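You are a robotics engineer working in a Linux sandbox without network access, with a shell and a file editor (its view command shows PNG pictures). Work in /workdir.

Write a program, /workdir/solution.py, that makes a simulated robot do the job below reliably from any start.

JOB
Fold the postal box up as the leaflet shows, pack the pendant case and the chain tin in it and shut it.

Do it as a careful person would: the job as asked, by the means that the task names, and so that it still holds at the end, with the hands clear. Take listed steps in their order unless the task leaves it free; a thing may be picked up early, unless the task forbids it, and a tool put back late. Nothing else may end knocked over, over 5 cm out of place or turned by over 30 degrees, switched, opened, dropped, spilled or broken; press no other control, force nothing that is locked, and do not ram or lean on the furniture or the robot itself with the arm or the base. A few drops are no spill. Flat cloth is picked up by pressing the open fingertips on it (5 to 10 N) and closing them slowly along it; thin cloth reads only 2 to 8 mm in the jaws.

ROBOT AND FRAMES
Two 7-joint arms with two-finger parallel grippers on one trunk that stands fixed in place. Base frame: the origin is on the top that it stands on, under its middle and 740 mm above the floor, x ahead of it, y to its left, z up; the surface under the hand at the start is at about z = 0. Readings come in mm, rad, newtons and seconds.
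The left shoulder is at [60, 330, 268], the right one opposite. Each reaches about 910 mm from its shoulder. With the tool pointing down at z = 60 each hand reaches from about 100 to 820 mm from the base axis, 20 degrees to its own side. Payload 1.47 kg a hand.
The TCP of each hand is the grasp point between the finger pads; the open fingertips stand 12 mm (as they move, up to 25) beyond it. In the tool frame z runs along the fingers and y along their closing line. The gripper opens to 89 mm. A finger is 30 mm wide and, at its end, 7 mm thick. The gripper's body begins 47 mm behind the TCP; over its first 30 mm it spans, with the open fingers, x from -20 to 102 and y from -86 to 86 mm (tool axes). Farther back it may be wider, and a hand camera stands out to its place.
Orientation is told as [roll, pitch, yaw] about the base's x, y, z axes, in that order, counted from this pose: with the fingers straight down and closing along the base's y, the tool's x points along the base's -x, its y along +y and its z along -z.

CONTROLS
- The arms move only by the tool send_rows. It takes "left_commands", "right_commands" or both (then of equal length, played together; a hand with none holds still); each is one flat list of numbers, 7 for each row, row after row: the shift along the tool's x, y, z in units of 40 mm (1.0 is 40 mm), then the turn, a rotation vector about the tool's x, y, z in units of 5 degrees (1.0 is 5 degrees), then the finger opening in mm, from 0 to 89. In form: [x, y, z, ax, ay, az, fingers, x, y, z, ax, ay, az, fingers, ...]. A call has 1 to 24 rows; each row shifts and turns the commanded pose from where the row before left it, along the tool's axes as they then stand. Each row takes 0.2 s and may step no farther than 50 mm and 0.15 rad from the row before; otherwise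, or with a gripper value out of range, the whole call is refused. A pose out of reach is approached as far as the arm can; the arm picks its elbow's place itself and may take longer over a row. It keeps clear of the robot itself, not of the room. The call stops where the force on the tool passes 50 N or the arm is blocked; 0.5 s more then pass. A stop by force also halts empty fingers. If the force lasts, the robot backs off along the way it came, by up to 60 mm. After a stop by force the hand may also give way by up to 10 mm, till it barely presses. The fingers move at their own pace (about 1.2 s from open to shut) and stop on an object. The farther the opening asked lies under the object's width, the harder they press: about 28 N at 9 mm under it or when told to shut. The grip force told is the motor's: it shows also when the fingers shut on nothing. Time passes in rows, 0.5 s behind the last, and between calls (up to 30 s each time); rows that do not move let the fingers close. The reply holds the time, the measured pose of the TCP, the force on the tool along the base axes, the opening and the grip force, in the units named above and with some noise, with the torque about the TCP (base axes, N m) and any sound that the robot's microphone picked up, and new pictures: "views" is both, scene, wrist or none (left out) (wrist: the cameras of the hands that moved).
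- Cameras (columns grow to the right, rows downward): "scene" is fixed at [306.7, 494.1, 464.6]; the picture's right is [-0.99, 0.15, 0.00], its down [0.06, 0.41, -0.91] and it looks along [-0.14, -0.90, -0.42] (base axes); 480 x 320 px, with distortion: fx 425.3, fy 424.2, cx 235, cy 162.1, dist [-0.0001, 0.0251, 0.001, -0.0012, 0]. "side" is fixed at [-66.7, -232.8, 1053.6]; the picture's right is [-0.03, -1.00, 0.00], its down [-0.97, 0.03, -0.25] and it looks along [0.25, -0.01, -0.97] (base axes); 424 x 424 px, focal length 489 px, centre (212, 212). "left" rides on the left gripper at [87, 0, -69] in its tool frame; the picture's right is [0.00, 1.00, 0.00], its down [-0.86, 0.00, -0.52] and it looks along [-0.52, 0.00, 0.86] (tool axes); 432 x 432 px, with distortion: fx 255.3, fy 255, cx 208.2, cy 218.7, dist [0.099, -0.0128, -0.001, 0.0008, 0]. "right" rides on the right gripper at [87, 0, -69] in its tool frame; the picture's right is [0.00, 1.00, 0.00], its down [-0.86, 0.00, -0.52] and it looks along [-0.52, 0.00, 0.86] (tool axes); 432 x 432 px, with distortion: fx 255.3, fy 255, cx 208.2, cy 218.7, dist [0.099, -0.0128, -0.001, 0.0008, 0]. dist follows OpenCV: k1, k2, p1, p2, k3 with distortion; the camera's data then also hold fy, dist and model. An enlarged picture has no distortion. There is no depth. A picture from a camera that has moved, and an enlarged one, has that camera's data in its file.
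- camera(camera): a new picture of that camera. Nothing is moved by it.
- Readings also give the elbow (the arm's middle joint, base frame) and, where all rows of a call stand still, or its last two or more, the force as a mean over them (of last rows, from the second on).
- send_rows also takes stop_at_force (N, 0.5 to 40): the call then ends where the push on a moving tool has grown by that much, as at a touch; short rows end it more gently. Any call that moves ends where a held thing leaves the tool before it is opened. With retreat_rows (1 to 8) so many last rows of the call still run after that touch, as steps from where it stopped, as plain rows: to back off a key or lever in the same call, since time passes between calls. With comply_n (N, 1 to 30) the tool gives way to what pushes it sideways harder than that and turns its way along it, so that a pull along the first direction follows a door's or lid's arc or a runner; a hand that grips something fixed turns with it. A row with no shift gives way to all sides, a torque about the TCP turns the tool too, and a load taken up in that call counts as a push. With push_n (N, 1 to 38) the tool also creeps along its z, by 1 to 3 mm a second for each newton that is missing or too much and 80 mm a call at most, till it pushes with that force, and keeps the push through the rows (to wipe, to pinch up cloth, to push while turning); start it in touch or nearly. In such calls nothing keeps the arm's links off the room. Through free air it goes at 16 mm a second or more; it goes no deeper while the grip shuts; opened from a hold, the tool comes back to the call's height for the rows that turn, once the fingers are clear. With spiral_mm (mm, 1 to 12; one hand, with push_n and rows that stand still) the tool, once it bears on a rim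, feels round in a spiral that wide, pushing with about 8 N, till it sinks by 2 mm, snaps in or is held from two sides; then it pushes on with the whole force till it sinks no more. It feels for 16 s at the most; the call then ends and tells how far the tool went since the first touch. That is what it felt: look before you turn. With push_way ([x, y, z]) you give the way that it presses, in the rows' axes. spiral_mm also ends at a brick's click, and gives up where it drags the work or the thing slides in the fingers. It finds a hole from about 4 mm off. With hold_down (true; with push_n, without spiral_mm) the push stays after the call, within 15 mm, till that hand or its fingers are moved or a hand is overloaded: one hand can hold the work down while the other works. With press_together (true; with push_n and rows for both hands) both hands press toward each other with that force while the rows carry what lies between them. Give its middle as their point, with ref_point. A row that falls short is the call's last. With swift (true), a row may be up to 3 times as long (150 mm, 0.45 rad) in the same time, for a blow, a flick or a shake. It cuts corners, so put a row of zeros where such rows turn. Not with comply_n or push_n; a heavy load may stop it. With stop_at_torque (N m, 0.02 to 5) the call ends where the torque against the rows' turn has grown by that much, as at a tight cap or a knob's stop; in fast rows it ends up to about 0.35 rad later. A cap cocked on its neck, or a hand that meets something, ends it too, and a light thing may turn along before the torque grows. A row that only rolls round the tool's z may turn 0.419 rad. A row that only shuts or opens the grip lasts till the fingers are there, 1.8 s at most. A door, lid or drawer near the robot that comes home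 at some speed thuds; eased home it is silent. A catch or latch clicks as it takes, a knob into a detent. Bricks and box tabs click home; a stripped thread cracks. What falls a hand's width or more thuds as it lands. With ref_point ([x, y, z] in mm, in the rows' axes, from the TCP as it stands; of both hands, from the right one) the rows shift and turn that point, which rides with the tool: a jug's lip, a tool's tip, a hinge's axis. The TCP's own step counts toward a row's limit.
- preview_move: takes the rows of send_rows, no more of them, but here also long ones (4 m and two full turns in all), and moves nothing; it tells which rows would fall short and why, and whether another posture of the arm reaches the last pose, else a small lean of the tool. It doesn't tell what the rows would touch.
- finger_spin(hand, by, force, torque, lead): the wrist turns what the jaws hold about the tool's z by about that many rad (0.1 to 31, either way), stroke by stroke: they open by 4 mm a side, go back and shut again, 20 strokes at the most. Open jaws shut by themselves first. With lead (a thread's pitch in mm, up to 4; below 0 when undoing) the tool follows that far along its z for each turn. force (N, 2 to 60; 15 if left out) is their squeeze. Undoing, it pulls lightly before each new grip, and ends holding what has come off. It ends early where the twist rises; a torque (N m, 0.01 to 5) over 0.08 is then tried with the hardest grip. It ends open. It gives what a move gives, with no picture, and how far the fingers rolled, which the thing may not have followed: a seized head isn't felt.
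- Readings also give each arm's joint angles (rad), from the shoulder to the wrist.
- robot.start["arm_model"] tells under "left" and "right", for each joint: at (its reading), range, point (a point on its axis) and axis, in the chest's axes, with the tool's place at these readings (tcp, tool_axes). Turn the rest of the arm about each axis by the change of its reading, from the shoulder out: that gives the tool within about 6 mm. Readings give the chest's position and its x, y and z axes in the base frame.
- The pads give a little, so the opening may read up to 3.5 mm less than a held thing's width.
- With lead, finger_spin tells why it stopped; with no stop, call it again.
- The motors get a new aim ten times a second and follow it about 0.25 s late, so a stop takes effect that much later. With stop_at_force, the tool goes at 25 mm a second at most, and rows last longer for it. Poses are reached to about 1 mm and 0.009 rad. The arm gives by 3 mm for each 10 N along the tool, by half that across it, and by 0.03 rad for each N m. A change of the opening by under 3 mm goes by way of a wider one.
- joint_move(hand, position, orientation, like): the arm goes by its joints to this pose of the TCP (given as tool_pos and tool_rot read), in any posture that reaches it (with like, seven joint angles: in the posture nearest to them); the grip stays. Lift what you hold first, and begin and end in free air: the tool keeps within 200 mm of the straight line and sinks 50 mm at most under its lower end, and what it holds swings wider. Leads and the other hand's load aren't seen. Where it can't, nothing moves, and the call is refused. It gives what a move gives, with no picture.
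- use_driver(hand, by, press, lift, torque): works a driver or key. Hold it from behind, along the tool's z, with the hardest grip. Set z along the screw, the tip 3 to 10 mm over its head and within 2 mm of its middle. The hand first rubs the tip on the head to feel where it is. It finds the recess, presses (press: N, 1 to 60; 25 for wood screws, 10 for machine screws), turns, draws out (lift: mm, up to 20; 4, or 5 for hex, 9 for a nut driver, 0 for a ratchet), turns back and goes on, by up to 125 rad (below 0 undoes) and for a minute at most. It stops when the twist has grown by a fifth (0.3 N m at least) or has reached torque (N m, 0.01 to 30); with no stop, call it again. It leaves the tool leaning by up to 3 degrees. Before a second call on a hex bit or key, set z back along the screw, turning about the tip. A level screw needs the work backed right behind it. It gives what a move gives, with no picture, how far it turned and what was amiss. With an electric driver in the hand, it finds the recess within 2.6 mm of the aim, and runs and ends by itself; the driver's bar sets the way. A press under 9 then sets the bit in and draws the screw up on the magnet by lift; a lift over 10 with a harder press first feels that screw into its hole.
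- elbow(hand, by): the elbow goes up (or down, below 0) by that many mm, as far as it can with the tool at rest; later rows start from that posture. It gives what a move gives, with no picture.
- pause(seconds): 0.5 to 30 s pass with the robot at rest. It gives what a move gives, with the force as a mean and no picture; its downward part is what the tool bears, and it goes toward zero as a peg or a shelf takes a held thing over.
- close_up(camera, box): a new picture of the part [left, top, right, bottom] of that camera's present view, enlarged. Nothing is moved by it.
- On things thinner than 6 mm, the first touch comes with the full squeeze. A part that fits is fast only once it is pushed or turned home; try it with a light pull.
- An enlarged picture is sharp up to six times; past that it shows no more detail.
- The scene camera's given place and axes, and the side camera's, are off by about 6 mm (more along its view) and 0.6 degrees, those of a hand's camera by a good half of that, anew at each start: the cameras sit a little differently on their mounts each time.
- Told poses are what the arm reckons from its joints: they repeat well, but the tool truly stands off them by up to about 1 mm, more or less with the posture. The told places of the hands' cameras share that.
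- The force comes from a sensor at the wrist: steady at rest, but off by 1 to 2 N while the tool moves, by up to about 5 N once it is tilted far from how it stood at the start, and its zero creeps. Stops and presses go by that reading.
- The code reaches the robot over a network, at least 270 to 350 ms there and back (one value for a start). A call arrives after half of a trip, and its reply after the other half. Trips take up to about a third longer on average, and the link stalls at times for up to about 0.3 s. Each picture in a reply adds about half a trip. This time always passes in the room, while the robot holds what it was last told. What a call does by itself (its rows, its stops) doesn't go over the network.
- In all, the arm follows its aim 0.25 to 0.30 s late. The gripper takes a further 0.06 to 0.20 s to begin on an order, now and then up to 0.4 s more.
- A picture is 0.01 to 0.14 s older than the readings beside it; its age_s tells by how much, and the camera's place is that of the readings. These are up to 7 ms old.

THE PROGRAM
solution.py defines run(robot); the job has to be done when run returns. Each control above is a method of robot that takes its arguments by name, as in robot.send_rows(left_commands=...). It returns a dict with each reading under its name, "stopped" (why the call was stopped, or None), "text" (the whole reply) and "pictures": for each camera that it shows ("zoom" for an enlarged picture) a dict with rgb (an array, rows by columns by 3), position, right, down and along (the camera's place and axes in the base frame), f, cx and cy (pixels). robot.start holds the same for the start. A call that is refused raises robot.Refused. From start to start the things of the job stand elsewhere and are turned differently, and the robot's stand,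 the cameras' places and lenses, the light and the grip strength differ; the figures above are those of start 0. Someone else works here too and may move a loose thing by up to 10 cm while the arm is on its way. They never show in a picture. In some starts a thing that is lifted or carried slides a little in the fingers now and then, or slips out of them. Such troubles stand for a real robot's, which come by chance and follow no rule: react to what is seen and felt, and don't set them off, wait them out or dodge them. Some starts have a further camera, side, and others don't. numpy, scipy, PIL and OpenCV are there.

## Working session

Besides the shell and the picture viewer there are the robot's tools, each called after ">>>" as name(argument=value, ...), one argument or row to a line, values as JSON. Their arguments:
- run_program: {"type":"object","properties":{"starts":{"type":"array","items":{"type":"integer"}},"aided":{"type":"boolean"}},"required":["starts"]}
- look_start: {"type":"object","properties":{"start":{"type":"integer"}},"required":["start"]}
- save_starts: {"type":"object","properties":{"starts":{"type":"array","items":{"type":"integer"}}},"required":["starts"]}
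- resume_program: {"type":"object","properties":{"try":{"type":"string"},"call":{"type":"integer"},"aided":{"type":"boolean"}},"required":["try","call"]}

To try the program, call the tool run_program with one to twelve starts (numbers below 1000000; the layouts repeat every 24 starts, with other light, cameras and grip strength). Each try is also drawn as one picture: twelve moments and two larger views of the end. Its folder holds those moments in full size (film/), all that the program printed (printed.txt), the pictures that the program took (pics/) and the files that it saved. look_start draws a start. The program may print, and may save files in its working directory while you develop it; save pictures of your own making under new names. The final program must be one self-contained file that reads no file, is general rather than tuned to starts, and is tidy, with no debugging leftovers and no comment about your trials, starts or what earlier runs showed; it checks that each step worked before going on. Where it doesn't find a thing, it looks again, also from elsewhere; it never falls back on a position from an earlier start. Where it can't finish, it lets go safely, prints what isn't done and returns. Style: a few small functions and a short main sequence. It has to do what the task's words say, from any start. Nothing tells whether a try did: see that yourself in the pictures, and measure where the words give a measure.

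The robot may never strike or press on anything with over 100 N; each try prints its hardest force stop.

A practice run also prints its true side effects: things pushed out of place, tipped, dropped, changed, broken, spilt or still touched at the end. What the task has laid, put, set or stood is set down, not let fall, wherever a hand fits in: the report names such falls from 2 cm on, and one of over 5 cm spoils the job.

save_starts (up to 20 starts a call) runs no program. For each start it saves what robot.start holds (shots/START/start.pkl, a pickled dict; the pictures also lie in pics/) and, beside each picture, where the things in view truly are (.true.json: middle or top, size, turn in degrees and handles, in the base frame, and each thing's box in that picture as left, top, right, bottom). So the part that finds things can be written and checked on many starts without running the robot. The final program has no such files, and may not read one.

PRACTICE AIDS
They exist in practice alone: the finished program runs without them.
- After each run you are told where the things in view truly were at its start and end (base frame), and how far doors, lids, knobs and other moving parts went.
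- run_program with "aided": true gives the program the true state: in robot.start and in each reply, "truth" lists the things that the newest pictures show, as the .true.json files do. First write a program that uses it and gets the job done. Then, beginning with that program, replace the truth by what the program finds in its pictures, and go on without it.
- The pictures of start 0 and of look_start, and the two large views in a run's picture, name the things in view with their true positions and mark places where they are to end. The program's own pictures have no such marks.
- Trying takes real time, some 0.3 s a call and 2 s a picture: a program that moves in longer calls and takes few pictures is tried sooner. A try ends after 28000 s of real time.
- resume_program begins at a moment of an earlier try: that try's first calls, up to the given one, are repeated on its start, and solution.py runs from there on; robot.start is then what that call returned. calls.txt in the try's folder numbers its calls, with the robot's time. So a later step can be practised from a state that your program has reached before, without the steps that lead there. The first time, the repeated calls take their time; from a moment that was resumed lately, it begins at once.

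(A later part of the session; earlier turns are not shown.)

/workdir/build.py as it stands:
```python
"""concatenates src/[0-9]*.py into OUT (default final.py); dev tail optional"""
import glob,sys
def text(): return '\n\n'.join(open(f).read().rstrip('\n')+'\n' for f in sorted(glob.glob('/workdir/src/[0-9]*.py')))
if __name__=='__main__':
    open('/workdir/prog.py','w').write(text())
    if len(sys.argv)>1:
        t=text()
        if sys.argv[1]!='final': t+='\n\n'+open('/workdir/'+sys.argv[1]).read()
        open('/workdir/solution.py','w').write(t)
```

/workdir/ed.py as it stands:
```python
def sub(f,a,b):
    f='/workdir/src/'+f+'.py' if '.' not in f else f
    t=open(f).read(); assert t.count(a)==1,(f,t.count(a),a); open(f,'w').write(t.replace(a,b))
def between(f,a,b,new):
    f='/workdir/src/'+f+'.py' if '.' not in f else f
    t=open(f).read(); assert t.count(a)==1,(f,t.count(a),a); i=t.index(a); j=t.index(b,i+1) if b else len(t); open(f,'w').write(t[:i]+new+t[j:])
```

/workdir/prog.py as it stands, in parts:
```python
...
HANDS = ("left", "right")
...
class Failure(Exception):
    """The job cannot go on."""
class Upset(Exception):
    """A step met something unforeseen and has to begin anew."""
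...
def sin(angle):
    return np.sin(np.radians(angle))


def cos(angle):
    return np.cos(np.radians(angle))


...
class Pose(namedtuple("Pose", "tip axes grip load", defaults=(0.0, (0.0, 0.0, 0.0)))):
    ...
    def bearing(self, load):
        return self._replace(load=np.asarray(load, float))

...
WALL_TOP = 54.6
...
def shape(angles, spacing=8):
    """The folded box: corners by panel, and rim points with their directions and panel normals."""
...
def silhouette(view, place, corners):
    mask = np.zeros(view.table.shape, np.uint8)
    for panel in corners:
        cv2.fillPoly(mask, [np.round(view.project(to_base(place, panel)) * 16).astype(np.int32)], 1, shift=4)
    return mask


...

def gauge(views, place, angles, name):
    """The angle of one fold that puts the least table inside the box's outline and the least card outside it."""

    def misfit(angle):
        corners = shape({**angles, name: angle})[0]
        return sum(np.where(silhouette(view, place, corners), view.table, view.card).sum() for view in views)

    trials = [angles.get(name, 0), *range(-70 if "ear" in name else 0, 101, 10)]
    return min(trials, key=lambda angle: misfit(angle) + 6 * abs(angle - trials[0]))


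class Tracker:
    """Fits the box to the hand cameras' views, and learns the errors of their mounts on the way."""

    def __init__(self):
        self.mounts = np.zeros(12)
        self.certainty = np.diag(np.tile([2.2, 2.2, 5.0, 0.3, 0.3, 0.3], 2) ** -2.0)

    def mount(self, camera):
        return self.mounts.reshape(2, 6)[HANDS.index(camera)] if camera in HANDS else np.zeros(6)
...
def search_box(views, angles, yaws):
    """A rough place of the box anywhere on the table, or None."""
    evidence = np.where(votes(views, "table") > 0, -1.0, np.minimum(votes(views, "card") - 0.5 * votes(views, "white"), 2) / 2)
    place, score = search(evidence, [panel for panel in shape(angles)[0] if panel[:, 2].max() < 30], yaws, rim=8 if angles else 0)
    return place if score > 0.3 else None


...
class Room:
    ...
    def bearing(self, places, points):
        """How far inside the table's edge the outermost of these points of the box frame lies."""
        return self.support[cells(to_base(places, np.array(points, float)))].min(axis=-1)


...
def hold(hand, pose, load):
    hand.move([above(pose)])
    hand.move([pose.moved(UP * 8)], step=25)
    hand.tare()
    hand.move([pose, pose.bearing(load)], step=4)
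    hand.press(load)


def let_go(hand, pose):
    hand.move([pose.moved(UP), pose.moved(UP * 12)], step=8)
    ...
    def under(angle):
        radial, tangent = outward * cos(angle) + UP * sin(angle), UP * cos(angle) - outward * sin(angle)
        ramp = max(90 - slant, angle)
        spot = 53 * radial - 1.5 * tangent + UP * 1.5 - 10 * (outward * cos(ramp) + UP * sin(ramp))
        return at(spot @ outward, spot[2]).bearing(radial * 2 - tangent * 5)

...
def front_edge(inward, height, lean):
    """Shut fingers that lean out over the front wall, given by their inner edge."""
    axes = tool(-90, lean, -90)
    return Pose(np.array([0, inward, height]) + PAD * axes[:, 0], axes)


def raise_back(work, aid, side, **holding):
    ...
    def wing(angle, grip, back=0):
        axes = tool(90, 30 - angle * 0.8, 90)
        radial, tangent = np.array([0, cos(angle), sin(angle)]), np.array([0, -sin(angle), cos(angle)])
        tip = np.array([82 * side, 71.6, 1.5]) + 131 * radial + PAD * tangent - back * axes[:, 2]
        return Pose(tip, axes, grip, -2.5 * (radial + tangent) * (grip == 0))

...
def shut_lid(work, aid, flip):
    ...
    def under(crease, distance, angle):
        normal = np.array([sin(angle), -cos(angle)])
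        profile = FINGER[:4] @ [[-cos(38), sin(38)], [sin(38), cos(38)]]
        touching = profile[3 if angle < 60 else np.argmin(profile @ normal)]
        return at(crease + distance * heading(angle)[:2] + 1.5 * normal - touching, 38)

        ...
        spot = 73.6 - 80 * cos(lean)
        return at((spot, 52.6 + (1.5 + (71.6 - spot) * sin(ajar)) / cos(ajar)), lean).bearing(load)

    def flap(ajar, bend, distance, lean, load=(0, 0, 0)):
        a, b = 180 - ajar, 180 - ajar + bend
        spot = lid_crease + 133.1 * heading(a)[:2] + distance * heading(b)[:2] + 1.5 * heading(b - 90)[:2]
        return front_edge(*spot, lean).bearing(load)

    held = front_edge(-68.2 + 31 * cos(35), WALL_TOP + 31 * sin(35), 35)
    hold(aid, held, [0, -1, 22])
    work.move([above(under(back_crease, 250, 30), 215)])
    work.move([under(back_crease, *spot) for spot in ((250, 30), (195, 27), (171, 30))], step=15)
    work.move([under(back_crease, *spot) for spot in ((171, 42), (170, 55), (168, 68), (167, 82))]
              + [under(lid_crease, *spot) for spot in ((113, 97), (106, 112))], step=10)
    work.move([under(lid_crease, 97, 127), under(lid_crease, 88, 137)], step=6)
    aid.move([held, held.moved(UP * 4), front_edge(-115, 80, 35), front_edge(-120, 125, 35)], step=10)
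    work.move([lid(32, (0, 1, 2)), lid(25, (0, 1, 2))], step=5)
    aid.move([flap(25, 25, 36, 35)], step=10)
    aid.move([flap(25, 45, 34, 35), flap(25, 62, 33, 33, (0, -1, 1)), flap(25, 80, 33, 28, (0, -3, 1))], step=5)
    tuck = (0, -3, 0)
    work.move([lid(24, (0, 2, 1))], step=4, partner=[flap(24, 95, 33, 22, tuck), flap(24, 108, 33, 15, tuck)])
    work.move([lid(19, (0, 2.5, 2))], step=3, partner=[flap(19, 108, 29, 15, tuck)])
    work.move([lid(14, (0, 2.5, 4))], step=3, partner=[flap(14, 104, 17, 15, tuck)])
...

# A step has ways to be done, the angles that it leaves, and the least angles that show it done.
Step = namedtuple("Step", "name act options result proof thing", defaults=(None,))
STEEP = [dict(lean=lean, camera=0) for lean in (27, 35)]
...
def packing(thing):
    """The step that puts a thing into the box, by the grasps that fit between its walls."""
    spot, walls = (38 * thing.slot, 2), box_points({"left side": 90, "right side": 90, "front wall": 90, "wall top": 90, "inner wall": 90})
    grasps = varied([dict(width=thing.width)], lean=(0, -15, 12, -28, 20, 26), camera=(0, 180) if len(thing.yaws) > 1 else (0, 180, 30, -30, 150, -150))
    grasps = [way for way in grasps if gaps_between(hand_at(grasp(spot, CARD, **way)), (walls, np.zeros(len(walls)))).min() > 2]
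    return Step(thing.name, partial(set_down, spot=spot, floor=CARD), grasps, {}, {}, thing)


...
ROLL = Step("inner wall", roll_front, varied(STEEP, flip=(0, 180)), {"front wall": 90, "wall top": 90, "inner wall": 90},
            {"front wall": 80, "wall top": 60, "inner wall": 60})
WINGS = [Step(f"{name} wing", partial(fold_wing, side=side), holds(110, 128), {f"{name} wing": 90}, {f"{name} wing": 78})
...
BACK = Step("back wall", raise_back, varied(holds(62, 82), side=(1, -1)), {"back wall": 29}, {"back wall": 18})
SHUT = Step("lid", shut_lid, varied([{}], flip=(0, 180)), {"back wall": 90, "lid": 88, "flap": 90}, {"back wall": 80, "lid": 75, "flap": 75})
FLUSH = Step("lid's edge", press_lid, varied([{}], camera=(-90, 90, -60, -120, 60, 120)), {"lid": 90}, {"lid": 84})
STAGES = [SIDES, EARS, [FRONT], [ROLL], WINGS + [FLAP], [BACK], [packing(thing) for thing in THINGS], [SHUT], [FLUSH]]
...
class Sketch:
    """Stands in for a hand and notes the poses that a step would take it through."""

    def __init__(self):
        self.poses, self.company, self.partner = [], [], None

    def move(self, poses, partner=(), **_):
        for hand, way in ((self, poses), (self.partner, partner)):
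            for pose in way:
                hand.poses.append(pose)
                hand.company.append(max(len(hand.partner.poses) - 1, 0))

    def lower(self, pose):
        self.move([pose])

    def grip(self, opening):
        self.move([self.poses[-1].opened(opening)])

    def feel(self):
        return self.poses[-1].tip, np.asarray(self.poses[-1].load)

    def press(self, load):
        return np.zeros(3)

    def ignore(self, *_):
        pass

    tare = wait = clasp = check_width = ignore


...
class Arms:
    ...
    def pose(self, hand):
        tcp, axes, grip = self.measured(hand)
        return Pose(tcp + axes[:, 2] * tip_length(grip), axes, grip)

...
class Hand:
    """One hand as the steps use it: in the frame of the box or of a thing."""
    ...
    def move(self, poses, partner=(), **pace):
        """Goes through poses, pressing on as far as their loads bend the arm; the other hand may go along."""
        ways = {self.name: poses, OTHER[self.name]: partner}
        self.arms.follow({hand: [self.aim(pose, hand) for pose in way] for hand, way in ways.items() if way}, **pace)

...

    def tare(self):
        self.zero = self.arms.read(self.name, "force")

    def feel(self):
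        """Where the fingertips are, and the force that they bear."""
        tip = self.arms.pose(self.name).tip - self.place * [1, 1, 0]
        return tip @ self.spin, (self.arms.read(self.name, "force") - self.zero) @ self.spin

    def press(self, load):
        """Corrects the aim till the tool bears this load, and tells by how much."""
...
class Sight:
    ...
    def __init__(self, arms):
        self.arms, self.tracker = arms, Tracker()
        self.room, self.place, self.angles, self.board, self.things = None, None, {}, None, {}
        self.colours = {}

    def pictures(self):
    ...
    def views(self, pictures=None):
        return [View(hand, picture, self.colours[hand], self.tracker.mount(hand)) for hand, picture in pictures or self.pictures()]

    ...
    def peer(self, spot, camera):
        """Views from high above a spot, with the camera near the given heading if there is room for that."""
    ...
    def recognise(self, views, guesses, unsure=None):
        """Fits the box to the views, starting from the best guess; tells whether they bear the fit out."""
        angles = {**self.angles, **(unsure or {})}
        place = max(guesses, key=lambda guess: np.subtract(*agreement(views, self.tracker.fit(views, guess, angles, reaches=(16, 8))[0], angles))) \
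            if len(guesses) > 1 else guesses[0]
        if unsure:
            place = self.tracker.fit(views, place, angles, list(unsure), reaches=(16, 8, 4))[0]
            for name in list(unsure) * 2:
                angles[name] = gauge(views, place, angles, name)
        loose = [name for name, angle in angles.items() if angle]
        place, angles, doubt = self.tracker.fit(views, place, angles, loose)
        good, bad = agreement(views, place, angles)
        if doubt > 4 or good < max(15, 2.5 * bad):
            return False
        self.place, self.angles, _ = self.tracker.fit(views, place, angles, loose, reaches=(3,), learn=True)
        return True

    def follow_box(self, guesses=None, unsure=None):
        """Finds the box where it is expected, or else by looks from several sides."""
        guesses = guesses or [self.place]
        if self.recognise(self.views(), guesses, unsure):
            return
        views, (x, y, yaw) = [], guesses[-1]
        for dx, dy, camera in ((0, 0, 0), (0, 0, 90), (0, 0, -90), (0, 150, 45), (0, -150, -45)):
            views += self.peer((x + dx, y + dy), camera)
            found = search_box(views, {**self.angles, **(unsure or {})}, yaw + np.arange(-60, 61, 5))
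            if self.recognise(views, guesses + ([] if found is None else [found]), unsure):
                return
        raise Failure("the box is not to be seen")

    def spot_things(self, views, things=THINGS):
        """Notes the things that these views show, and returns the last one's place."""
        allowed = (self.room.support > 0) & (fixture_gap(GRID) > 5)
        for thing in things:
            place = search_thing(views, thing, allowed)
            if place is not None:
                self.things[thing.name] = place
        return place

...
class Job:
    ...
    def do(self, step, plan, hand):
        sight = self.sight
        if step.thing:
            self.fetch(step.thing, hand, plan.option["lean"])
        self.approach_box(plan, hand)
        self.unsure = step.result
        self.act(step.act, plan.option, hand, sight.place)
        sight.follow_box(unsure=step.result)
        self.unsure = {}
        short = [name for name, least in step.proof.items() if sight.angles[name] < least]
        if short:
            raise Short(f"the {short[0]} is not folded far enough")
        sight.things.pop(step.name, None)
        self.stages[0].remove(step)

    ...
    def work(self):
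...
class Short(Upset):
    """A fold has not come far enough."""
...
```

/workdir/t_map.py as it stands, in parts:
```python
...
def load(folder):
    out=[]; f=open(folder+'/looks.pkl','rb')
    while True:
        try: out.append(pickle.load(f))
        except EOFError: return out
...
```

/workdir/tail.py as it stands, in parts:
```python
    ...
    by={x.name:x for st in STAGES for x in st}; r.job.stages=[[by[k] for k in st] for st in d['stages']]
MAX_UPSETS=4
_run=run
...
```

```bash
cd /workdir
python3 - <<'E'
from ed import *
sub('5_steps','''    hand.move([pose, pose.bearing(load)], step=4)
    hand.press(load)


def let_go''','''    hand.move([pose, pose.bearing(0.75 * load)], step=4)
    if load[2] > 15 and hand.feel()[1][2] < load[2] / 4:
        raise Upset("the fingertip found nothing to press on")
    hand.press(load)


def let_go''')
sub('5_steps','''    held = front_edge(-68.2 + 31 * cos(35), WALL_TOP + 31 * sin(35), 35)
    hold(aid, held, [0, -1, 22])''','''    held = front_edge(-70.2 + 31 * cos(35), WALL_TOP + 31 * sin(35), 35)
    hold(aid, held, np.array([0, -1, 22]))''')
sub('5_steps','''((171, 42), (170, 55), (168, 68), (167, 82))]
              + [under(lid_crease, *spot) for spot in ((113, 97), (106, 112))], step=10)
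    work.move([under(lid_crease, 97, 127), under(lid_crease, 88, 137)], step=6)''','''((171, 42), (166, 55), (158, 68), (152, 82))]
              + [under(lid_crease, *spot) for spot in ((100, 97), (97, 112))], step=10)
    work.move([under(lid_crease, 93, 127), under(lid_crease, 88, 137)], step=6)''')
sub('5_steps','np.array([82 * side, 71.6, 1.5]) + 131','np.array([81 * side, 71.6, 1.5]) + 131')
sub('5_steps','''# A step has ways to be done, the angles that it leaves, and the least angles that show it done.
Step = namedtuple("Step", "name act options result proof thing", defaults=(None,))''','''# A step has ways to be done, the angles that it leaves, the least angles that show it done,
# and the angles that cannot change any more once it is done.
Step = namedtuple("Step", "name act options result proof locks thing", defaults=({}, None))''')
sub('5_steps','grasps, {}, {}, thing)','grasps, {}, {}, thing=thing)')
sub('5_steps','''            {"front wall": 80, "wall top": 60, "inner wall": 60})''','''            {"front wall": 75, "wall top": 40, "inner wall": 60},
            {"front wall": 89.5, "wall top": 93, "inner wall": 86, **{f"{name} {part}": 90 for name in HANDS for part in ("side", "front ear")}})''')
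sub('5_steps','''{"back wall": 90, "lid": 88, "flap": 90}, {"back wall": 80, "lid": 75, "flap": 75})''','''{"back wall": 87, "lid": 91, "flap": 88}, {"back wall": 78, "lid": 78},
            {"flap": 88, **{f"{name} {part}": 90 for name in HANDS for part in ("wing", "back ear")}})''')
sub('5_steps','{"lid": 90}, {"lid": 84})','{"lid": 92}, {"lid": 86})')
between('3_see','def gauge(','class Tracker','''def gauge(views, place, angles, names):
    """The angles, with those of some folds changed so that the least table lies inside the box's outline
    and the least card outside it."""

    def misfit(trial):
        corners = shape({**angles, **trial}, 300)[0]
        change = sum(abs(angle - angles.get(name, 0)) for name, angle in trial.items())
        return 6 * change + sum(np.where(silhouette(view, place, corners), view.table, view.card).sum() for view in views)

    choices = [[angles.get(name, 0), *range(-70 if "ear" in name else 0, 101, 10)] for name in names]
    return {**angles, **min((dict(zip(names, values)) for values in product(*choices)), key=misfit)}


''')
sub('9_job','''            for name in list(unsure) * 2:
                angles[name] = gauge(views, place, angles, name)
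        loose = [name for name, angle in angles.items() if angle]''','''            for names in [list(unsure)[:2], *zip(unsure), *zip(unsure)]:
                angles = gauge(views, place, angles, names)
        loose = [name for name, angle in angles.items() if angle and name not in self.locked]''')
sub('9_job','self.colours = {}\n','self.colours, self.locked = {}, set()\n')
between('9_job','    def follow_box(','    def spot_things','''    def lacking(self, proof):
        return [name for name, least in proof.items() if self.angles[name] < least]

    def follow_box(self, guesses=None, unsure=None, proof=None):
        """Finds the box where it is expected, or else by looks from several sides.
        That a fold falls short of its proof is believed only after two such looks."""
        guesses, before = guesses or [self.place], self.angles
        if self.recognise(self.views(), guesses, unsure) and not self.lacking(proof or {}):
            return
        views, (x, y, yaw) = [], guesses[-1]
        for k, (dx, dy, camera) in enumerate(((0, 0, 0), (0, 0, 90), (0, 0, -90), (0, 150, 45), (0, -150, -45))):
            views += self.peer((x + dx, y + dy), camera)
            self.angles = before
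            found = search_box(views, {**before, **(unsure or {})}, yaw + np.arange(-60, 61, 5))
            if self.recognise(views, guesses + ([] if found is None else [found]), unsure) and (k or not self.lacking(proof or {})):
                return
        raise Failure("the box is not to be seen")

''')
sub('9_job','''        sight.follow_box(unsure=step.result)
        self.unsure = {}
        short = [name for name, least in step.proof.items() if sight.angles[name] < least]
        if short:
            raise Short(f"the {short[0]} is not folded far enough")
''','''        sight.follow_box(unsure=step.result, proof=step.proof)
        self.unsure = {}
        for name in sight.lacking(step.proof):
            raise Short(f"the {name} is not folded far enough")
        sight.angles.update(step.locks)
        sight.locked.update(step.locks)
''')
sub('tail.py','MAX_UPSETS=4','MAX_UPSETS=5')
E
cat dry2.py | head -120; python3 build.py tail.py
```

```text
"""dev: whole program on a kinematic stand-in with drawn pictures. usage: dry2.py LAYOUT..."""
import sys,io,time,traceback,contextlib
from t_room import *
import prog
np.set_printoptions(precision=0,suppress=True)
class Fake:
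    class Refused(Exception): pass
    def __init__(s,n):
        log=survey(n); s.start=log[0]; s.old=[(k,p) for k,p,r in pics(log[1:]) if k in HANDS]; T=tru(log)
        s.col={c:table_colour([p for k,p in s.old if k==c]) for c in HANDS}
        s.place=boxpose(T); s.angles={}; s.r=dict(s.start); s.t=0; s.n=0; s.worst=[]; s.job=None; s.ctx=''
        b=T['order board']; s.board=np.r_[b['centre'][:2],b['yaw']]; s.things={t.name:np.r_[T[t.name]['centre'][:2],b['yaw']] for t in THINGS}
        s.p={h:[np.array(s.r[h+'_tool_pos']),Rotation.from_euler('xyz',s.r[h+'_tool_rot']).as_matrix()@TOOL_DOWN,s.r[h+'_opening'],np.array(s.r[h+'_joint angles'])] for h in HANDS}
    def out(s):
        r=dict(stopped=None,t=s.t); s.n+=1
        for h,(p,R,g,q) in s.p.items():
            r.update({h+'_tool_pos':p,h+'_tool_rot':Rotation.from_matrix(R@TOOL_DOWN).as_euler('xyz'),h+'_opening':g,h+'_force':np.zeros(3),h+'_joint angles':q})
        return r
    def chk(s,kind):
        B={h:body(h,s.p[h][3],s.p[h][2]) for h in HANDS}; g=gaps_between(*B.values()).min(); s.worst.append((g,'arms',kind,s.ctx))
        if s.job.sight.room and 'case' not in s.ctx and 'tin' not in s.ctx:
            for h in HANDS: s.worst.append((s.job.sight.room.arm_gap(h,B[h]),'room',kind,s.ctx))
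        if kind=='jm':
            box=to_base(s.place,box_points(s.angles))
            for h in HANDS: s.worst.append((gaps_between(B[h],(box,np.zeros(len(box)))).min(),'box',kind,s.ctx))
    def send_rows(s,left_commands=None,right_commands=None,**kw):
        rows={h:np.reshape(c,(-1,7)) for h,c in(('left',left_commands),('right',right_commands)) if c}
        n={len(c) for c in rows.values()}; assert len(n)==1; n=n.pop(); s.t+=.2*n+.9
        for i in range(n):
            for h,c in rows.items():
                w=c[i]; p,R,g,q=s.p[h]; assert n<=24 and np.linalg.norm(w[:3])*40<=50 and np.radians(np.linalg.norm(w[3:6])*5)<=.15 and 0<=w[6]<=89
                p,R=p+R@w[:3]*40,R@Rotation.from_rotvec(np.radians(w[3:6]*5)).as_matrix(); g=max(w[6],50) if s.job.arms.carrier==h else w[6]
                q,sp=solve(h,Pose(p+R[:,2]*tip_length(g),R,g)); s.worst.append((sp*250,'reach','rows',s.ctx)); s.p[h]=[p,R,g,q]
            s.chk('rows')
        return s.out()
    def joint_move(s,hand,position,orientation,like):
        q0=s.p[hand][3]; s.t+=1.7+1.05*abs(like-q0).max()
        for q in np.linspace(q0,like,25): s.p[hand][3]=q; s.chk('jm')
        s.p[hand][:2]=np.array(position),Rotation.from_euler('xyz',orientation).as_matrix()@TOOL_DOWN
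        return s.out()
    def pause(s,seconds): s.t+=seconds; return s.out()
    def camera(s,camera):
        s.t+=.6; s.n+=1
        for i,(k,p) in enumerate(s.old):
            if k==camera: return dict(pictures={k:s.old.pop(i)[1]})
        p,R=s.p[camera][:2]; c=s.col[camera]
        pic=dict(position=p+R@[87,0,-69],right=R[:,1],down=R@unit(np.array([-.86,0,-.52])),along=R@unit(np.array([-.52,0,.86])),f=255,cx=216,cy=216)
        colour=lambda r,b,l:tuple(float(x) for x in np.minimum(np.exp(np.array([c[0]+r,0,c[1]+b])+np.log(90)+l),255))
        im=np.zeros((432,432,3),np.uint8); im[:]=colour(0,0,0); A=np.stack([pic[k] for k in('right','down','along')],1)
        def poly(P,col):
            L=(P-pic['position'])@A; cv2.fillPoly(im,[np.round((L[:,:2]/np.maximum(L[:,2:],10)*255+216)*16).astype(np.int32)],col,cv2.LINE_AA,4)
        poly(to_base(s.board,BOARD),colour(.32,-.19,.3))
        for P in shape(s.angles)[0]: poly(to_base(s.place,P),colour(.2,-.04,.7))
        for t in THINGS:
            if t.name in s.things: poly(to_base(s.things[t.name],t.outline*1.06+UP*t.level),colour(.14,.12,-.4) if t.slot>0 else colour(.16,.03,.8))
        return dict(pictures={camera:dict(pic,rgb=im)})
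prog.compliance=lambda h,q:np.zeros((3,3)); Hand.press=lambda s,l:np.zeros(3); Hand.check_width=lambda s,*a:None
_act,_do=Job.act,Job.do
def act(j,a,option,hand,place):
    f=j.arms.robot; name=getattr(a,'func',a).__name__; f.log.append(f'{name[:5]}' if name in('slide','drag','nudge') else ''); _act(j,a,option,hand,place)
    if a in (slide,drag):
        d=option['places'][-1]*(1 if a is slide else .7); f.place=np.r_[to_base(f.place,np.array([[d[0],d[1],0]]))[0,:2],f.place[2]+d[2]]; f.log[-1]=f"{name[0].upper()}{hand[0]}"
    elif name=='nudge':
        d=prog.nudged(**option)*[1,1,.85]; f.place=np.r_[to_base(f.place,np.array([[d[0],d[1],0]]))[0,:2],f.place[2]+d[2]]; f.log[-1]=f"N{hand[0]}"
    elif a is pick_up: f.things.pop(f.step.name)
    else: f.angles.update(f.step.result); f.log.append(''.join(w[0] for w in f.step.name.split())+':'+hand[0]+(f'@{f.place}' if f.place is not f.last else '')); f.last=f.place
def do(j,step,*a): j.arms.robot.step=step; j.arms.robot.ctx=step.name; _do(j,step,*a); j.arms.robot.ctx='after '+step.name.split()[0]
Job.act,Job.do=act,do
_init=Job.__init__
def init(j,robot): _init(j,robot); robot.job=j
Job.__init__=init
def one(n):
    f=Fake(n); f.log=[]; f.last=None; t=time.time(); o=io.StringIO()
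    with contextlib.redirect_stdout(o):
        try: prog.run(f)
        except Exception: print(traceback.format_exc()[-900:])
    w={}
    for g,*k in sorted(f.worst,key=lambda x:x[0]):
        if g<6: w.setdefault((k[0],k[1]),(round(g),k[2]))
    txt=[l for l in o.getvalue().splitlines() if not l.startswith('done')]
    return f"{n}: cpu {time.time()-t:.0f} sim {f.t:.0f} calls {f.n} "+' '.join(x for x in f.log if x and ('-v' in sys.argv or ':' not in x)).replace('  ',' ')+(f'\n   tight {w}' if w else '')+''.join('\n   '+l for l in txt)
if __name__=='__main__':
    from multiprocessing import Pool
    with Pool(2) as P:
        for o in P.imap(one,[int(a) for a in sys.argv[1:] if a[0]!='-']): print(o,flush=True)
```

```bash
cd /workdir; export OMP_NUM_THREADS=1 OPENBLAS_NUM_THREADS=1; timeout 570 python3 dry2.py 2 13 20 0 4 5
```

```text
2: cpu 106 sim 315 calls 206 Dr Dr Dr Dr
   anew: the fingertip found nothing to press on
   anew: the fingertip found nothing to press on
   anew: the fingertip found nothing to press on
   anew: the fingertip found nothing to press on
   anew: the fingertip found nothing to press on
   anew: the fingertip found nothing to press on
   anew: the fingertip found nothing to press on
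   anew: the fingertip found nothing to press on
   anew: the fingertip found nothing to press on
   anew: the fingertip found nothing to press on
   anew: the fingertip found nothing to press on
   anew: the fingertip found nothing to press on
   anew: the fingertip found nothing to press on
   anew: the fingertip found nothing to press on
   anew: the fingertip found nothing to press on
   giving up, too much has gone wrong; not done: right side, left side, right front ear, right back ear, left front ear, left back ear, front wall, inner wall, right wing, left wing, flap, back wall, pendant case, chain tin, lid, lid's edge
13: cpu 128 sim 304 calls 204 Dr Dr Dr Dr
   anew: the fingertip found nothing to press on
   anew: the fingertip found nothing to press on
   anew: the fingertip found nothing to press on
   anew: the fingertip found nothing to press on
   anew: the fingertip found nothing to press on
   anew: the fingertip found nothing to press on
   anew: the fingertip found nothing to press on
   anew: the fingertip found nothing to press on
   anew: the fingertip found nothing to press on
   anew: the fingertip found nothing to press on
   anew: the fingertip found nothing to press on
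   anew: the fingertip found nothing to press on
   anew: the fingertip found nothing to press on
   anew: the fingertip found nothing to press on
   anew: the fingertip found nothing to press on
   giving up, too much has gone wrong; not done: right side, left side, right front ear, right back ear, left front ear, left back ear, front wall, inner wall, right wing, left wing, flap, back wall, pendant case, chain tin, lid, lid's edge
20: cpu 18 sim 61 calls 37 Dl Dr
   giving up, there is no room for the right side; not done: right side, left side, right front ear, right back ear, left front ear, left back ear, front wall, inner wall, right wing, left wing, flap, back wall, pendant case, chain tin, lid, lid's edge
0: cpu 73 sim 328 calls 217 Dl Dr Dr Dr Dr
   anew: the fingertip found nothing to press on
   anew: the fingertip found nothing to press on
   anew: the fingertip found nothing to press on
   anew: the fingertip found nothing to press on
   anew: the fingertip found nothing to press on
   anew: the fingertip found nothing to press on
   anew: the fingertip found nothing to press on
   anew: the fingertip found nothing to press on
   anew: the fingertip found nothing to press on
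   anew: the fingertip found nothing to press on
   anew: the fingertip found nothing to press on
   anew: the fingertip found nothing to press on
   anew: the fingertip found nothing to press on
   anew: the fingertip found nothing to press on
   anew: the fingertip found nothing to press on
   giving up, too much has gone wrong; not done: right side, left side, right front ear, right back ear, left front ear, left back ear, front wall, inner wall, right wing, left wing, flap, back wall, pendant case, chain tin, lid, lid's edge
4: cpu 58 sim 307 calls 196 Dr Dr Dr
   anew: the fingertip found nothing to press on
   anew: the fingertip found nothing to press on
   anew: the fingertip found nothing to press on
   anew: the fingertip found nothing to press on
   anew: the fingertip found nothing to press on
   anew: the fingertip found nothing to press on
   anew: the fingertip found nothing to press on
   anew: the fingertip found nothing to press on
   anew: the fingertip found nothing to press on
   anew: the fingertip found nothing to press on
   anew: the fingertip found nothing to press on
   anew: the fingertip found nothing to press on
   anew: the fingertip found nothing to press on
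   anew: the fingertip found nothing to press on
   anew: the fingertip found nothing to press on
   giving up, too much has gone wrong; not done: right side, left side, right front ear, right back ear, left front ear, left back ear, front wall, inner wall, right wing, left wing, flap, back wall, pendant case, chain tin, lid, lid's edge
5: cpu 68 sim 336 calls 220 Dr Dr Dr Dr Dr
   anew: the fingertip found nothing to press on
   anew: the fingertip found nothing to press on
   anew: the fingertip found nothing to press on
   anew: the fingertip found nothing to press on
   anew: the fingertip found nothing to press on
   anew: the fingertip found nothing to press on
   anew: the fingertip found nothing to press on
   anew: the fingertip found nothing to press on
   anew: the fingertip found nothing to press on
   anew: the fingertip found nothing to press on
   anew: the fingertip found nothing to press on
   anew: the fingertip found nothing to press on
   anew: the fingertip found nothing to press on
   anew: the fingertip found nothing to press on
   anew: the fingertip found nothing to press on
   giving up, too much has gone wrong; not done: right side, left side, right front ear, right back ear, left front ear, left back ear, front wall, inner wall, right wing, left wing, flap, back wall, pendant case, chain tin, lid, lid's edge
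```

```bash
cd /workdir; export OMP_NUM_THREADS=1 OPENBLAS_NUM_THREADS=1; python3 - <<'E'
from ed import *
sub('5_steps','''    if load[2] > 15 and hand.feel()[1][2] < load[2] / 4:
        raise Upset("the fingertip found nothing to press on")
''','''    hand.check_support(load[2] / 3 - 3)
''')
sub('6_plan','tare = wait = clasp = check_width = ignore','tare = wait = clasp = check_width = check_support = ignore')
sub('7_drive','''    def tare(self):''','''    def check_support(self, least):
        if self.feel()[1][2] < least:
            raise Upset("the fingertip found nothing to press on")

    def tare(self):''')
sub('dry2.py','Hand.check_width=lambda s,*a:None','Hand.check_width=Hand.check_support=lambda s,*a:None')
sub('dry2.py',"txt=[l for l in o.getvalue().splitlines() if not l.startswith('done')]","txt=list(dict.fromkeys(l[:110] for l in o.getvalue().splitlines())) if 'Traceback' not in o.getvalue() else o.getvalue().splitlines()")
E
python3 build.py tail.py; timeout 570 python3 dry2.py 0 4 2 13
```

```text
0: cpu 115 sim 775 calls 431 Dl Dr Dr Sl Sr Sr Sl
4: cpu 84 sim 753 calls 415 Dr Sl Sl Sl Sr
2: cpu 111 sim 812 calls 444 Dr Dr Sr Sr Sr Sl Sl
   tight {('reach', 'rows'): (6, 'chain tin')}
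13: cpu 124 sim 801 calls 458 Dr Dr Dr Dr Sr Sl Sl Sl Sr
   tight {('room', 'jm'): (-6, 'left wing'), ('room', 'rows'): (3, 'lid')}
```

```bash
cd /workdir; export OMP_NUM_THREADS=1 OPENBLAS_NUM_THREADS=1; (nohup python3 dry2.py -v 16 18 22 23 > v/dry.txt 2>&1 &) ; echo
```

```text
(no output)
```

>>> run_program(
  starts=[0,2,3,4,5,6,8,9,10,11,13,15],
  aided=true,
)

```text
start 0: the program ran to its end; ended at 939 s after 460 calls; force stops 0; side effects: none; picture: runs/037_start0/film.png
truly, at the start (base frame, mm): postal box middle [124.0, -169.0, 2.0], turned -100.0 degrees; pendant case middle [238.0, -424.0, 19.0], turned -18.0 degrees; postal box inside top [126.0, -169.0, 3.0], turned -100.0 degrees; chain tin middle [209.0, -514.0, 18.0], turned -18.0 degrees; postal box leaflet middle [576.0, -161.0, 133.0], turned -87.0 degrees; postal box left lid wing middle [331.0, -103.0, 2.0], turned to 0.0 degrees (shut 90.0, open 0.0); postal box left back ear middle [239.0, -76.0, 2.0], turned to 0.0 degrees (shut 90.0, open 0.0); postal box lid flap middle [396.0, -218.0, 2.0], turned to 0.0 degrees (shut 90.0, open 0.0); postal box lid middle [310.0, -202.0, 2.0], turned to 0.0 degrees (shut 90.0, open 0.0); order board middle [223.0, -469.0, 5.0], turned -18.0 degrees; postal box back wall middle [220.0, -186.0, 2.0], turned to -0.0 degrees (shut 90.0, open 0.0); postal box left side middle [144.0, -58.0, 2.0], turned to -0.0 degrees (shut 90.0, open 0.0); postal box right lid wing middle [296.0, -302.0, 2.0], turned to 0.0 degrees (shut 90.0, open 0.0)
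truly, at the end (base frame, mm): postal box middle [310.0, -3.0, 2.0], turned -176.0 degrees; postal box inside top [310.0, -5.0, 3.0], turned -176.0 degrees; chain tin middle [349.0, -3.0, 12.0], turned -132.0 degrees; postal box wall top middle [305.0, 65.0, 53.0], turned to 90.7 degrees (shut 90.0, open 0.0); postal box lid middle [310.0, -11.0, 52.0], turned to 92.6 degrees (shut 90.0, open 0.0); postal box lid flap middle [306.0, 57.0, 31.0], turned to 87.1 degrees (shut 90.0, open 0.0); postal box inner wall middle [305.0, 61.0, 27.0], turned to 88.6 degrees (shut 90.0, open 0.0); postal box front wall middle [305.0, 68.0, 27.0], turned to 89.4 degrees (shut 90.0, open 0.0); postal box left front ear middle [362.0, 69.0, 27.0], turned to 89.6 degrees (shut 90.0, open 0.0); postal box right front ear middle [248.0, 61.0, 27.0], turned to 89.6 degrees (shut 90.0, open 0.0); postal box right lid wing middle [231.0, -13.0, 33.0], turned to 96.6 degrees (shut 90.0, open 0.0); postal box left lid wing middle [392.0, -2.0, 33.0], turned to 90.4 degrees (shut 90.0, open 0.0); postal box left side middle [396.0, 2.0, 27.0], turned to 89.8 degrees (shut 90.0, open 0.0); postal box right side middle [223.0, -9.0, 27.0], turned to 89.9 degrees (shut 90.0, open 0.0); postal box back wall middle [315.0, -76.0, 27.0], turned to 87.5 degrees (shut 90.0, open 0.0); postal box left back ear middle [372.0, -68.0, 27.0], turned to 89.5 degrees (shut 90.0, open 0.0)
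truly, parts that move: postal box left lid wing turns from 90 (shut) to 0 (open) degrees: 0 at the start, 0 to 170.2 on the way, 90.4 at the end; postal box left back ear turns from 90 (shut) to 0 (open) degrees: 0 at the start, -55.2 to 163.6 on the way, 89.5 at the end; postal box lid flap turns from 90 (shut) to 0 (open) degrees: 0 at the start, 0 to 102 on the way, 87.1 at the end; postal box lid turns from 90 (shut) to 0 (open) degrees: 0 at the start, -10 to 92.6 on the way, 92.6 at the end; postal box back wall turns from 90 (shut) to 0 (open) degrees: -0 at the start, -0.4 to 90.5 on the way, 87.5 at the end; postal box left side turns from 90 (shut) to 0 (open) degrees: -0 at the start, -0 to 153.7 on the way, 89.8 at the end; postal box right lid wing turns from 90 (shut) to 0 (open) degrees: 0 at the start, 0 to 170.8 on the way, 96.6 at the end; postal box right back ear turns from 90 (shut) to 0 (open) degrees: 0 at the start, -58.8 to 165.6 on the way, 89.5 at the end

start 2: the program ran to its end; ended at 942 s after 456 calls; force stops 0; side effects: none; picture: runs/037_start2/film.png
truly, at the start (base frame, mm): postal box middle [138.0, 157.0, 2.0], turned 114.0 degrees; pendant case middle [105.0, 505.0, 19.0], turned 99.0 degrees; postal box inside top [136.0, 156.0, 3.0], turned 114.0 degrees; chain tin middle [197.0, 519.0, 18.0], turned 99.0 degrees; postal box left front ear middle [273.0, 95.0, 2.0], turned to -0.0 degrees (shut 90.0, open 0.0); order board middle [151.0, 512.0, 5.0], turned 99.0 degrees; postal box inner wall middle [279.0, 220.0, 2.0], turned to -0.0 degrees (shut 90.0, open 0.0); postal box left side middle [184.0, 54.0, 2.0], turned to -0.0 degrees (shut 90.0, open 0.0); postal box wall top middle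 [253.0, 209.0, 2.0], turned to -0.0 degrees (shut 90.0, open 0.0); postal box front wall middle [227.0, 197.0, 2.0], turned to -0.0 degrees (shut 90.0, open 0.0)
truly, at the end (base frame, mm): postal box middle [217.0, 90.0, 2.0], turned 85.0 degrees; pendant case middle [105.0, 505.0, 19.0], turned 99.0 degrees; postal box inside top [215.0, 90.0, 3.0], turned 85.0 degrees; chain tin middle [197.0, 519.0, 18.0], turned 99.0 degrees; postal box inner wall middle [304.0, 81.0, 55.0], turned to 52.3 degrees (shut 90.0, open 0.0); postal box left back ear middle [141.0, 39.0, 27.0], turned to 84.8 degrees (shut 90.0, open 0.0); postal box right back ear middle [152.0, 154.0, 27.0], turned to 85.1 degrees (shut 90.0, open 0.0); postal box left side middle [209.0, 4.0, 27.0], turned to 90.8 degrees (shut 90.0, open 0.0); postal box right side middle [225.0, 175.0, 27.0], turned to 90.6 degrees (shut 90.0, open 0.0); postal box left front ear middle [281.0, 26.0, 27.0], turned to 87.3 degrees (shut 90.0, open 0.0); postal box right front ear middle [292.0, 140.0, 27.0], turned to 87.2 degrees (shut 90.0, open 0.0); postal box wall top middle [326.0, 79.0, 39.0], turned to 55.4 degrees (shut 90.0, open 0.0); postal box front wall middle [308.0, 81.0, 18.0], turned to 41.1 degrees (shut 90.0, open 0.0); postal box back wall middle [120.0, 99.0, 2.0], turned to 0.0 degrees (shut 90.0, open 0.0); postal box lid middle [29.0, 107.0, 2.0], turned to -0.0 degrees (shut 90.0, open 0.0); postal box left lid wing middle [16.0, 7.0, 2.0], turned to 0.1 degrees (shut 90.0, open 0.0)
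truly, parts that move: postal box left front ear turns from 90 (shut) to 0 (open) degrees: -0 at the start, -64.1 to 169 on the way, 87.3 at the end; postal box inner wall turns from 90 (shut) to 0 (open) degrees: -0 at the start, -1.5 to 85.2 on the way, 52.3 at the end; postal box left side turns from 90 (shut) to 0 (open) degrees: -0 at the start, -0 to 156.4 on the way, 90.8 at the end; postal box wall top turns from 90 (shut) to 0 (open) degrees: -0 at the start, -1.9 to 97.3 on the way, 55.4 at the end; postal box front wall turns from 90 (shut) to 0 (open) degrees: -0 at the start, -0.1 to 90.5 on the way, 41.1 at the end; postal box right front ear turns from 90 (shut) to 0 (open) degrees: -0 at the start, -55.2 to 169 on the way, 87.2 at the end; postal box right side turns from 90 (shut) to 0 (open) degrees: -0 at the start, -0 to 153.7 on the way, 90.6 at the end; postal box back wall turns from 90 (shut) to 0 (open) degrees: -0 at the start, -0.2 to 0.3 on the way, 0 at the end
anew: the fingers do not hold what they should
anew: the fingers do not hold what they should
anew: the fingers do not hold what they should
anew: the fingers do not hold what they should
giving up, dev limit; not done: inner wall, right wing, left wing, flap, back wall, pendant case, chain tin, lid, lid's edge

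start 3: the program ran to its end; ended at 885 s after 461 calls; force stops 0; side effects: none; picture: runs/037_start3/film.png
truly, at the start (base frame, mm): postal box middle [176.0, 117.0, 2.0], turned -77.0 degrees; pendant case middle [174.0, -179.0, 19.0], turned 121.0 degrees; postal box inside top [178.0, 117.0, 3.0], turned -77.0 degrees; chain tin middle [255.0, -130.0, 18.0], turned 121.0 degrees; postal box leaflet middle [573.0, 54.0, 133.0], turned -94.0 degrees; postal box lid flap middle [446.0, 178.0, 2.0], turned to 0.0 degrees (shut 90.0, open 0.0); postal box lid middle [361.0, 158.0, 2.0], turned to 0.0 degrees (shut 90.0, open 0.0); postal box left lid wing middle [342.0, 258.0, 2.0], turned to 0.0 degrees (shut 90.0, open 0.0); postal box right lid wing middle [386.0, 60.0, 2.0], turned to 0.0 degrees (shut 90.0, open 0.0); postal box back wall middle [271.0, 138.0, 2.0], turned to -0.0 degrees (shut 90.0, open 0.0); order board middle [215.0, -154.0, 5.0], turned 121.0 degrees; postal box left back ear middle [246.0, 247.0, 2.0], turned to 0.0 degrees (shut 90.0, open 0.0); postal box right back ear middle [295.0, 29.0, 2.0], turned to 0.0 degrees (shut 90.0, open 0.0); postal box right side middle [201.0, 8.0, 2.0], turned to -0.0 degrees (shut 90.0, open 0.0); postal box left side middle [151.0, 226.0, 2.0], turned to -0.0 degrees (shut 90.0, open 0.0); postal box right front ear middle [105.0, -14.0, 2.0], turned to -0.0 degrees (shut 90.0, open 0.0)
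truly, at the end (base frame, mm): postal box middle [327.0, 164.0, 2.0], turned 7.0 degrees; pendant case middle [370.0, 173.0, 13.0], turned -79.0 degrees; postal box inside top [327.0, 166.0, 3.0], turned 7.0 degrees; chain tin middle [288.0, 163.0, 12.0], turned 99.0 degrees; postal box lid middle [326.0, 171.0, 52.0], turned to 92.7 degrees (shut 90.0, open 0.0); postal box wall top middle [336.0, 96.0, 52.0], turned to 92.1 degrees (shut 90.0, open 0.0); postal box lid flap middle [335.0, 104.0, 31.0], turned to 86.9 degrees (shut 90.0, open 0.0); postal box left lid wing middle [247.0, 158.0, 33.0], turned to 94.5 degrees (shut 90.0, open 0.0); postal box inner wall middle [335.0, 100.0, 27.0], turned to 87.1 degrees (shut 90.0, open 0.0); postal box right lid wing middle [408.0, 178.0, 33.0], turned to 89.4 degrees (shut 90.0, open 0.0); postal box front wall middle [336.0, 93.0, 27.0], turned to 89.5 degrees (shut 90.0, open 0.0); postal box back wall middle [318.0, 236.0, 27.0], turned to 87.5 degrees (shut 90.0, open 0.0); postal box left side middle [241.0, 153.0, 27.0], turned to 89.6 degrees (shut 90.0, open 0.0); postal box right side middle [413.0, 175.0, 27.0], turned to 89.9 degrees (shut 90.0, open 0.0); postal box left front ear middle [279.0, 89.0, 27.0], turned to 89.6 degrees (shut 90.0, open 0.0); postal box right front ear middle [393.0, 103.0, 27.0], turned to 89.6 degrees (shut 90.0, open 0.0)
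truly, parts that move: postal box lid flap turns from 90 (shut) to 0 (open) degrees: 0 at the start, 0 to 102 on the way, 86.9 at the end; postal box lid turns from 90 (shut) to 0 (open) degrees: 0 at the start, -10.9 to 92.7 on the way, 92.7 at the end; postal box left lid wing turns from 90 (shut) to 0 (open) degrees: 0 at the start, 0 to 168.4 on the way, 94.5 at the end; postal box right lid wing turns from 90 (shut) to 0 (open) degrees: 0 at the start, 0 to 170.2 on the way, 89.4 at the end; postal box back wall turns from 90 (shut) to 0 (open) degrees: -0 at the start, -0.4 to 90.5 on the way, 87.5 at the end; postal box left back ear turns from 90 (shut) to 0 (open) degrees: 0 at the start, -63.4 to 162.6 on the way, 89.4 at the end; postal box right back ear turns from 90 (shut) to 0 (open) degrees: 0 at the start, -56.7 to 167 on the way, 89.4 at the end; postal box right side turns from 90 (shut) to 0 (open) degrees: -0 at the start, -0 to 154.1 on the way, 89.9 at the end

start 4: the program ran to its end; ended at 792 s after 377 calls; force stops 1, the hardest at 56 N; side effects: none; picture: runs/037_start4/film.png
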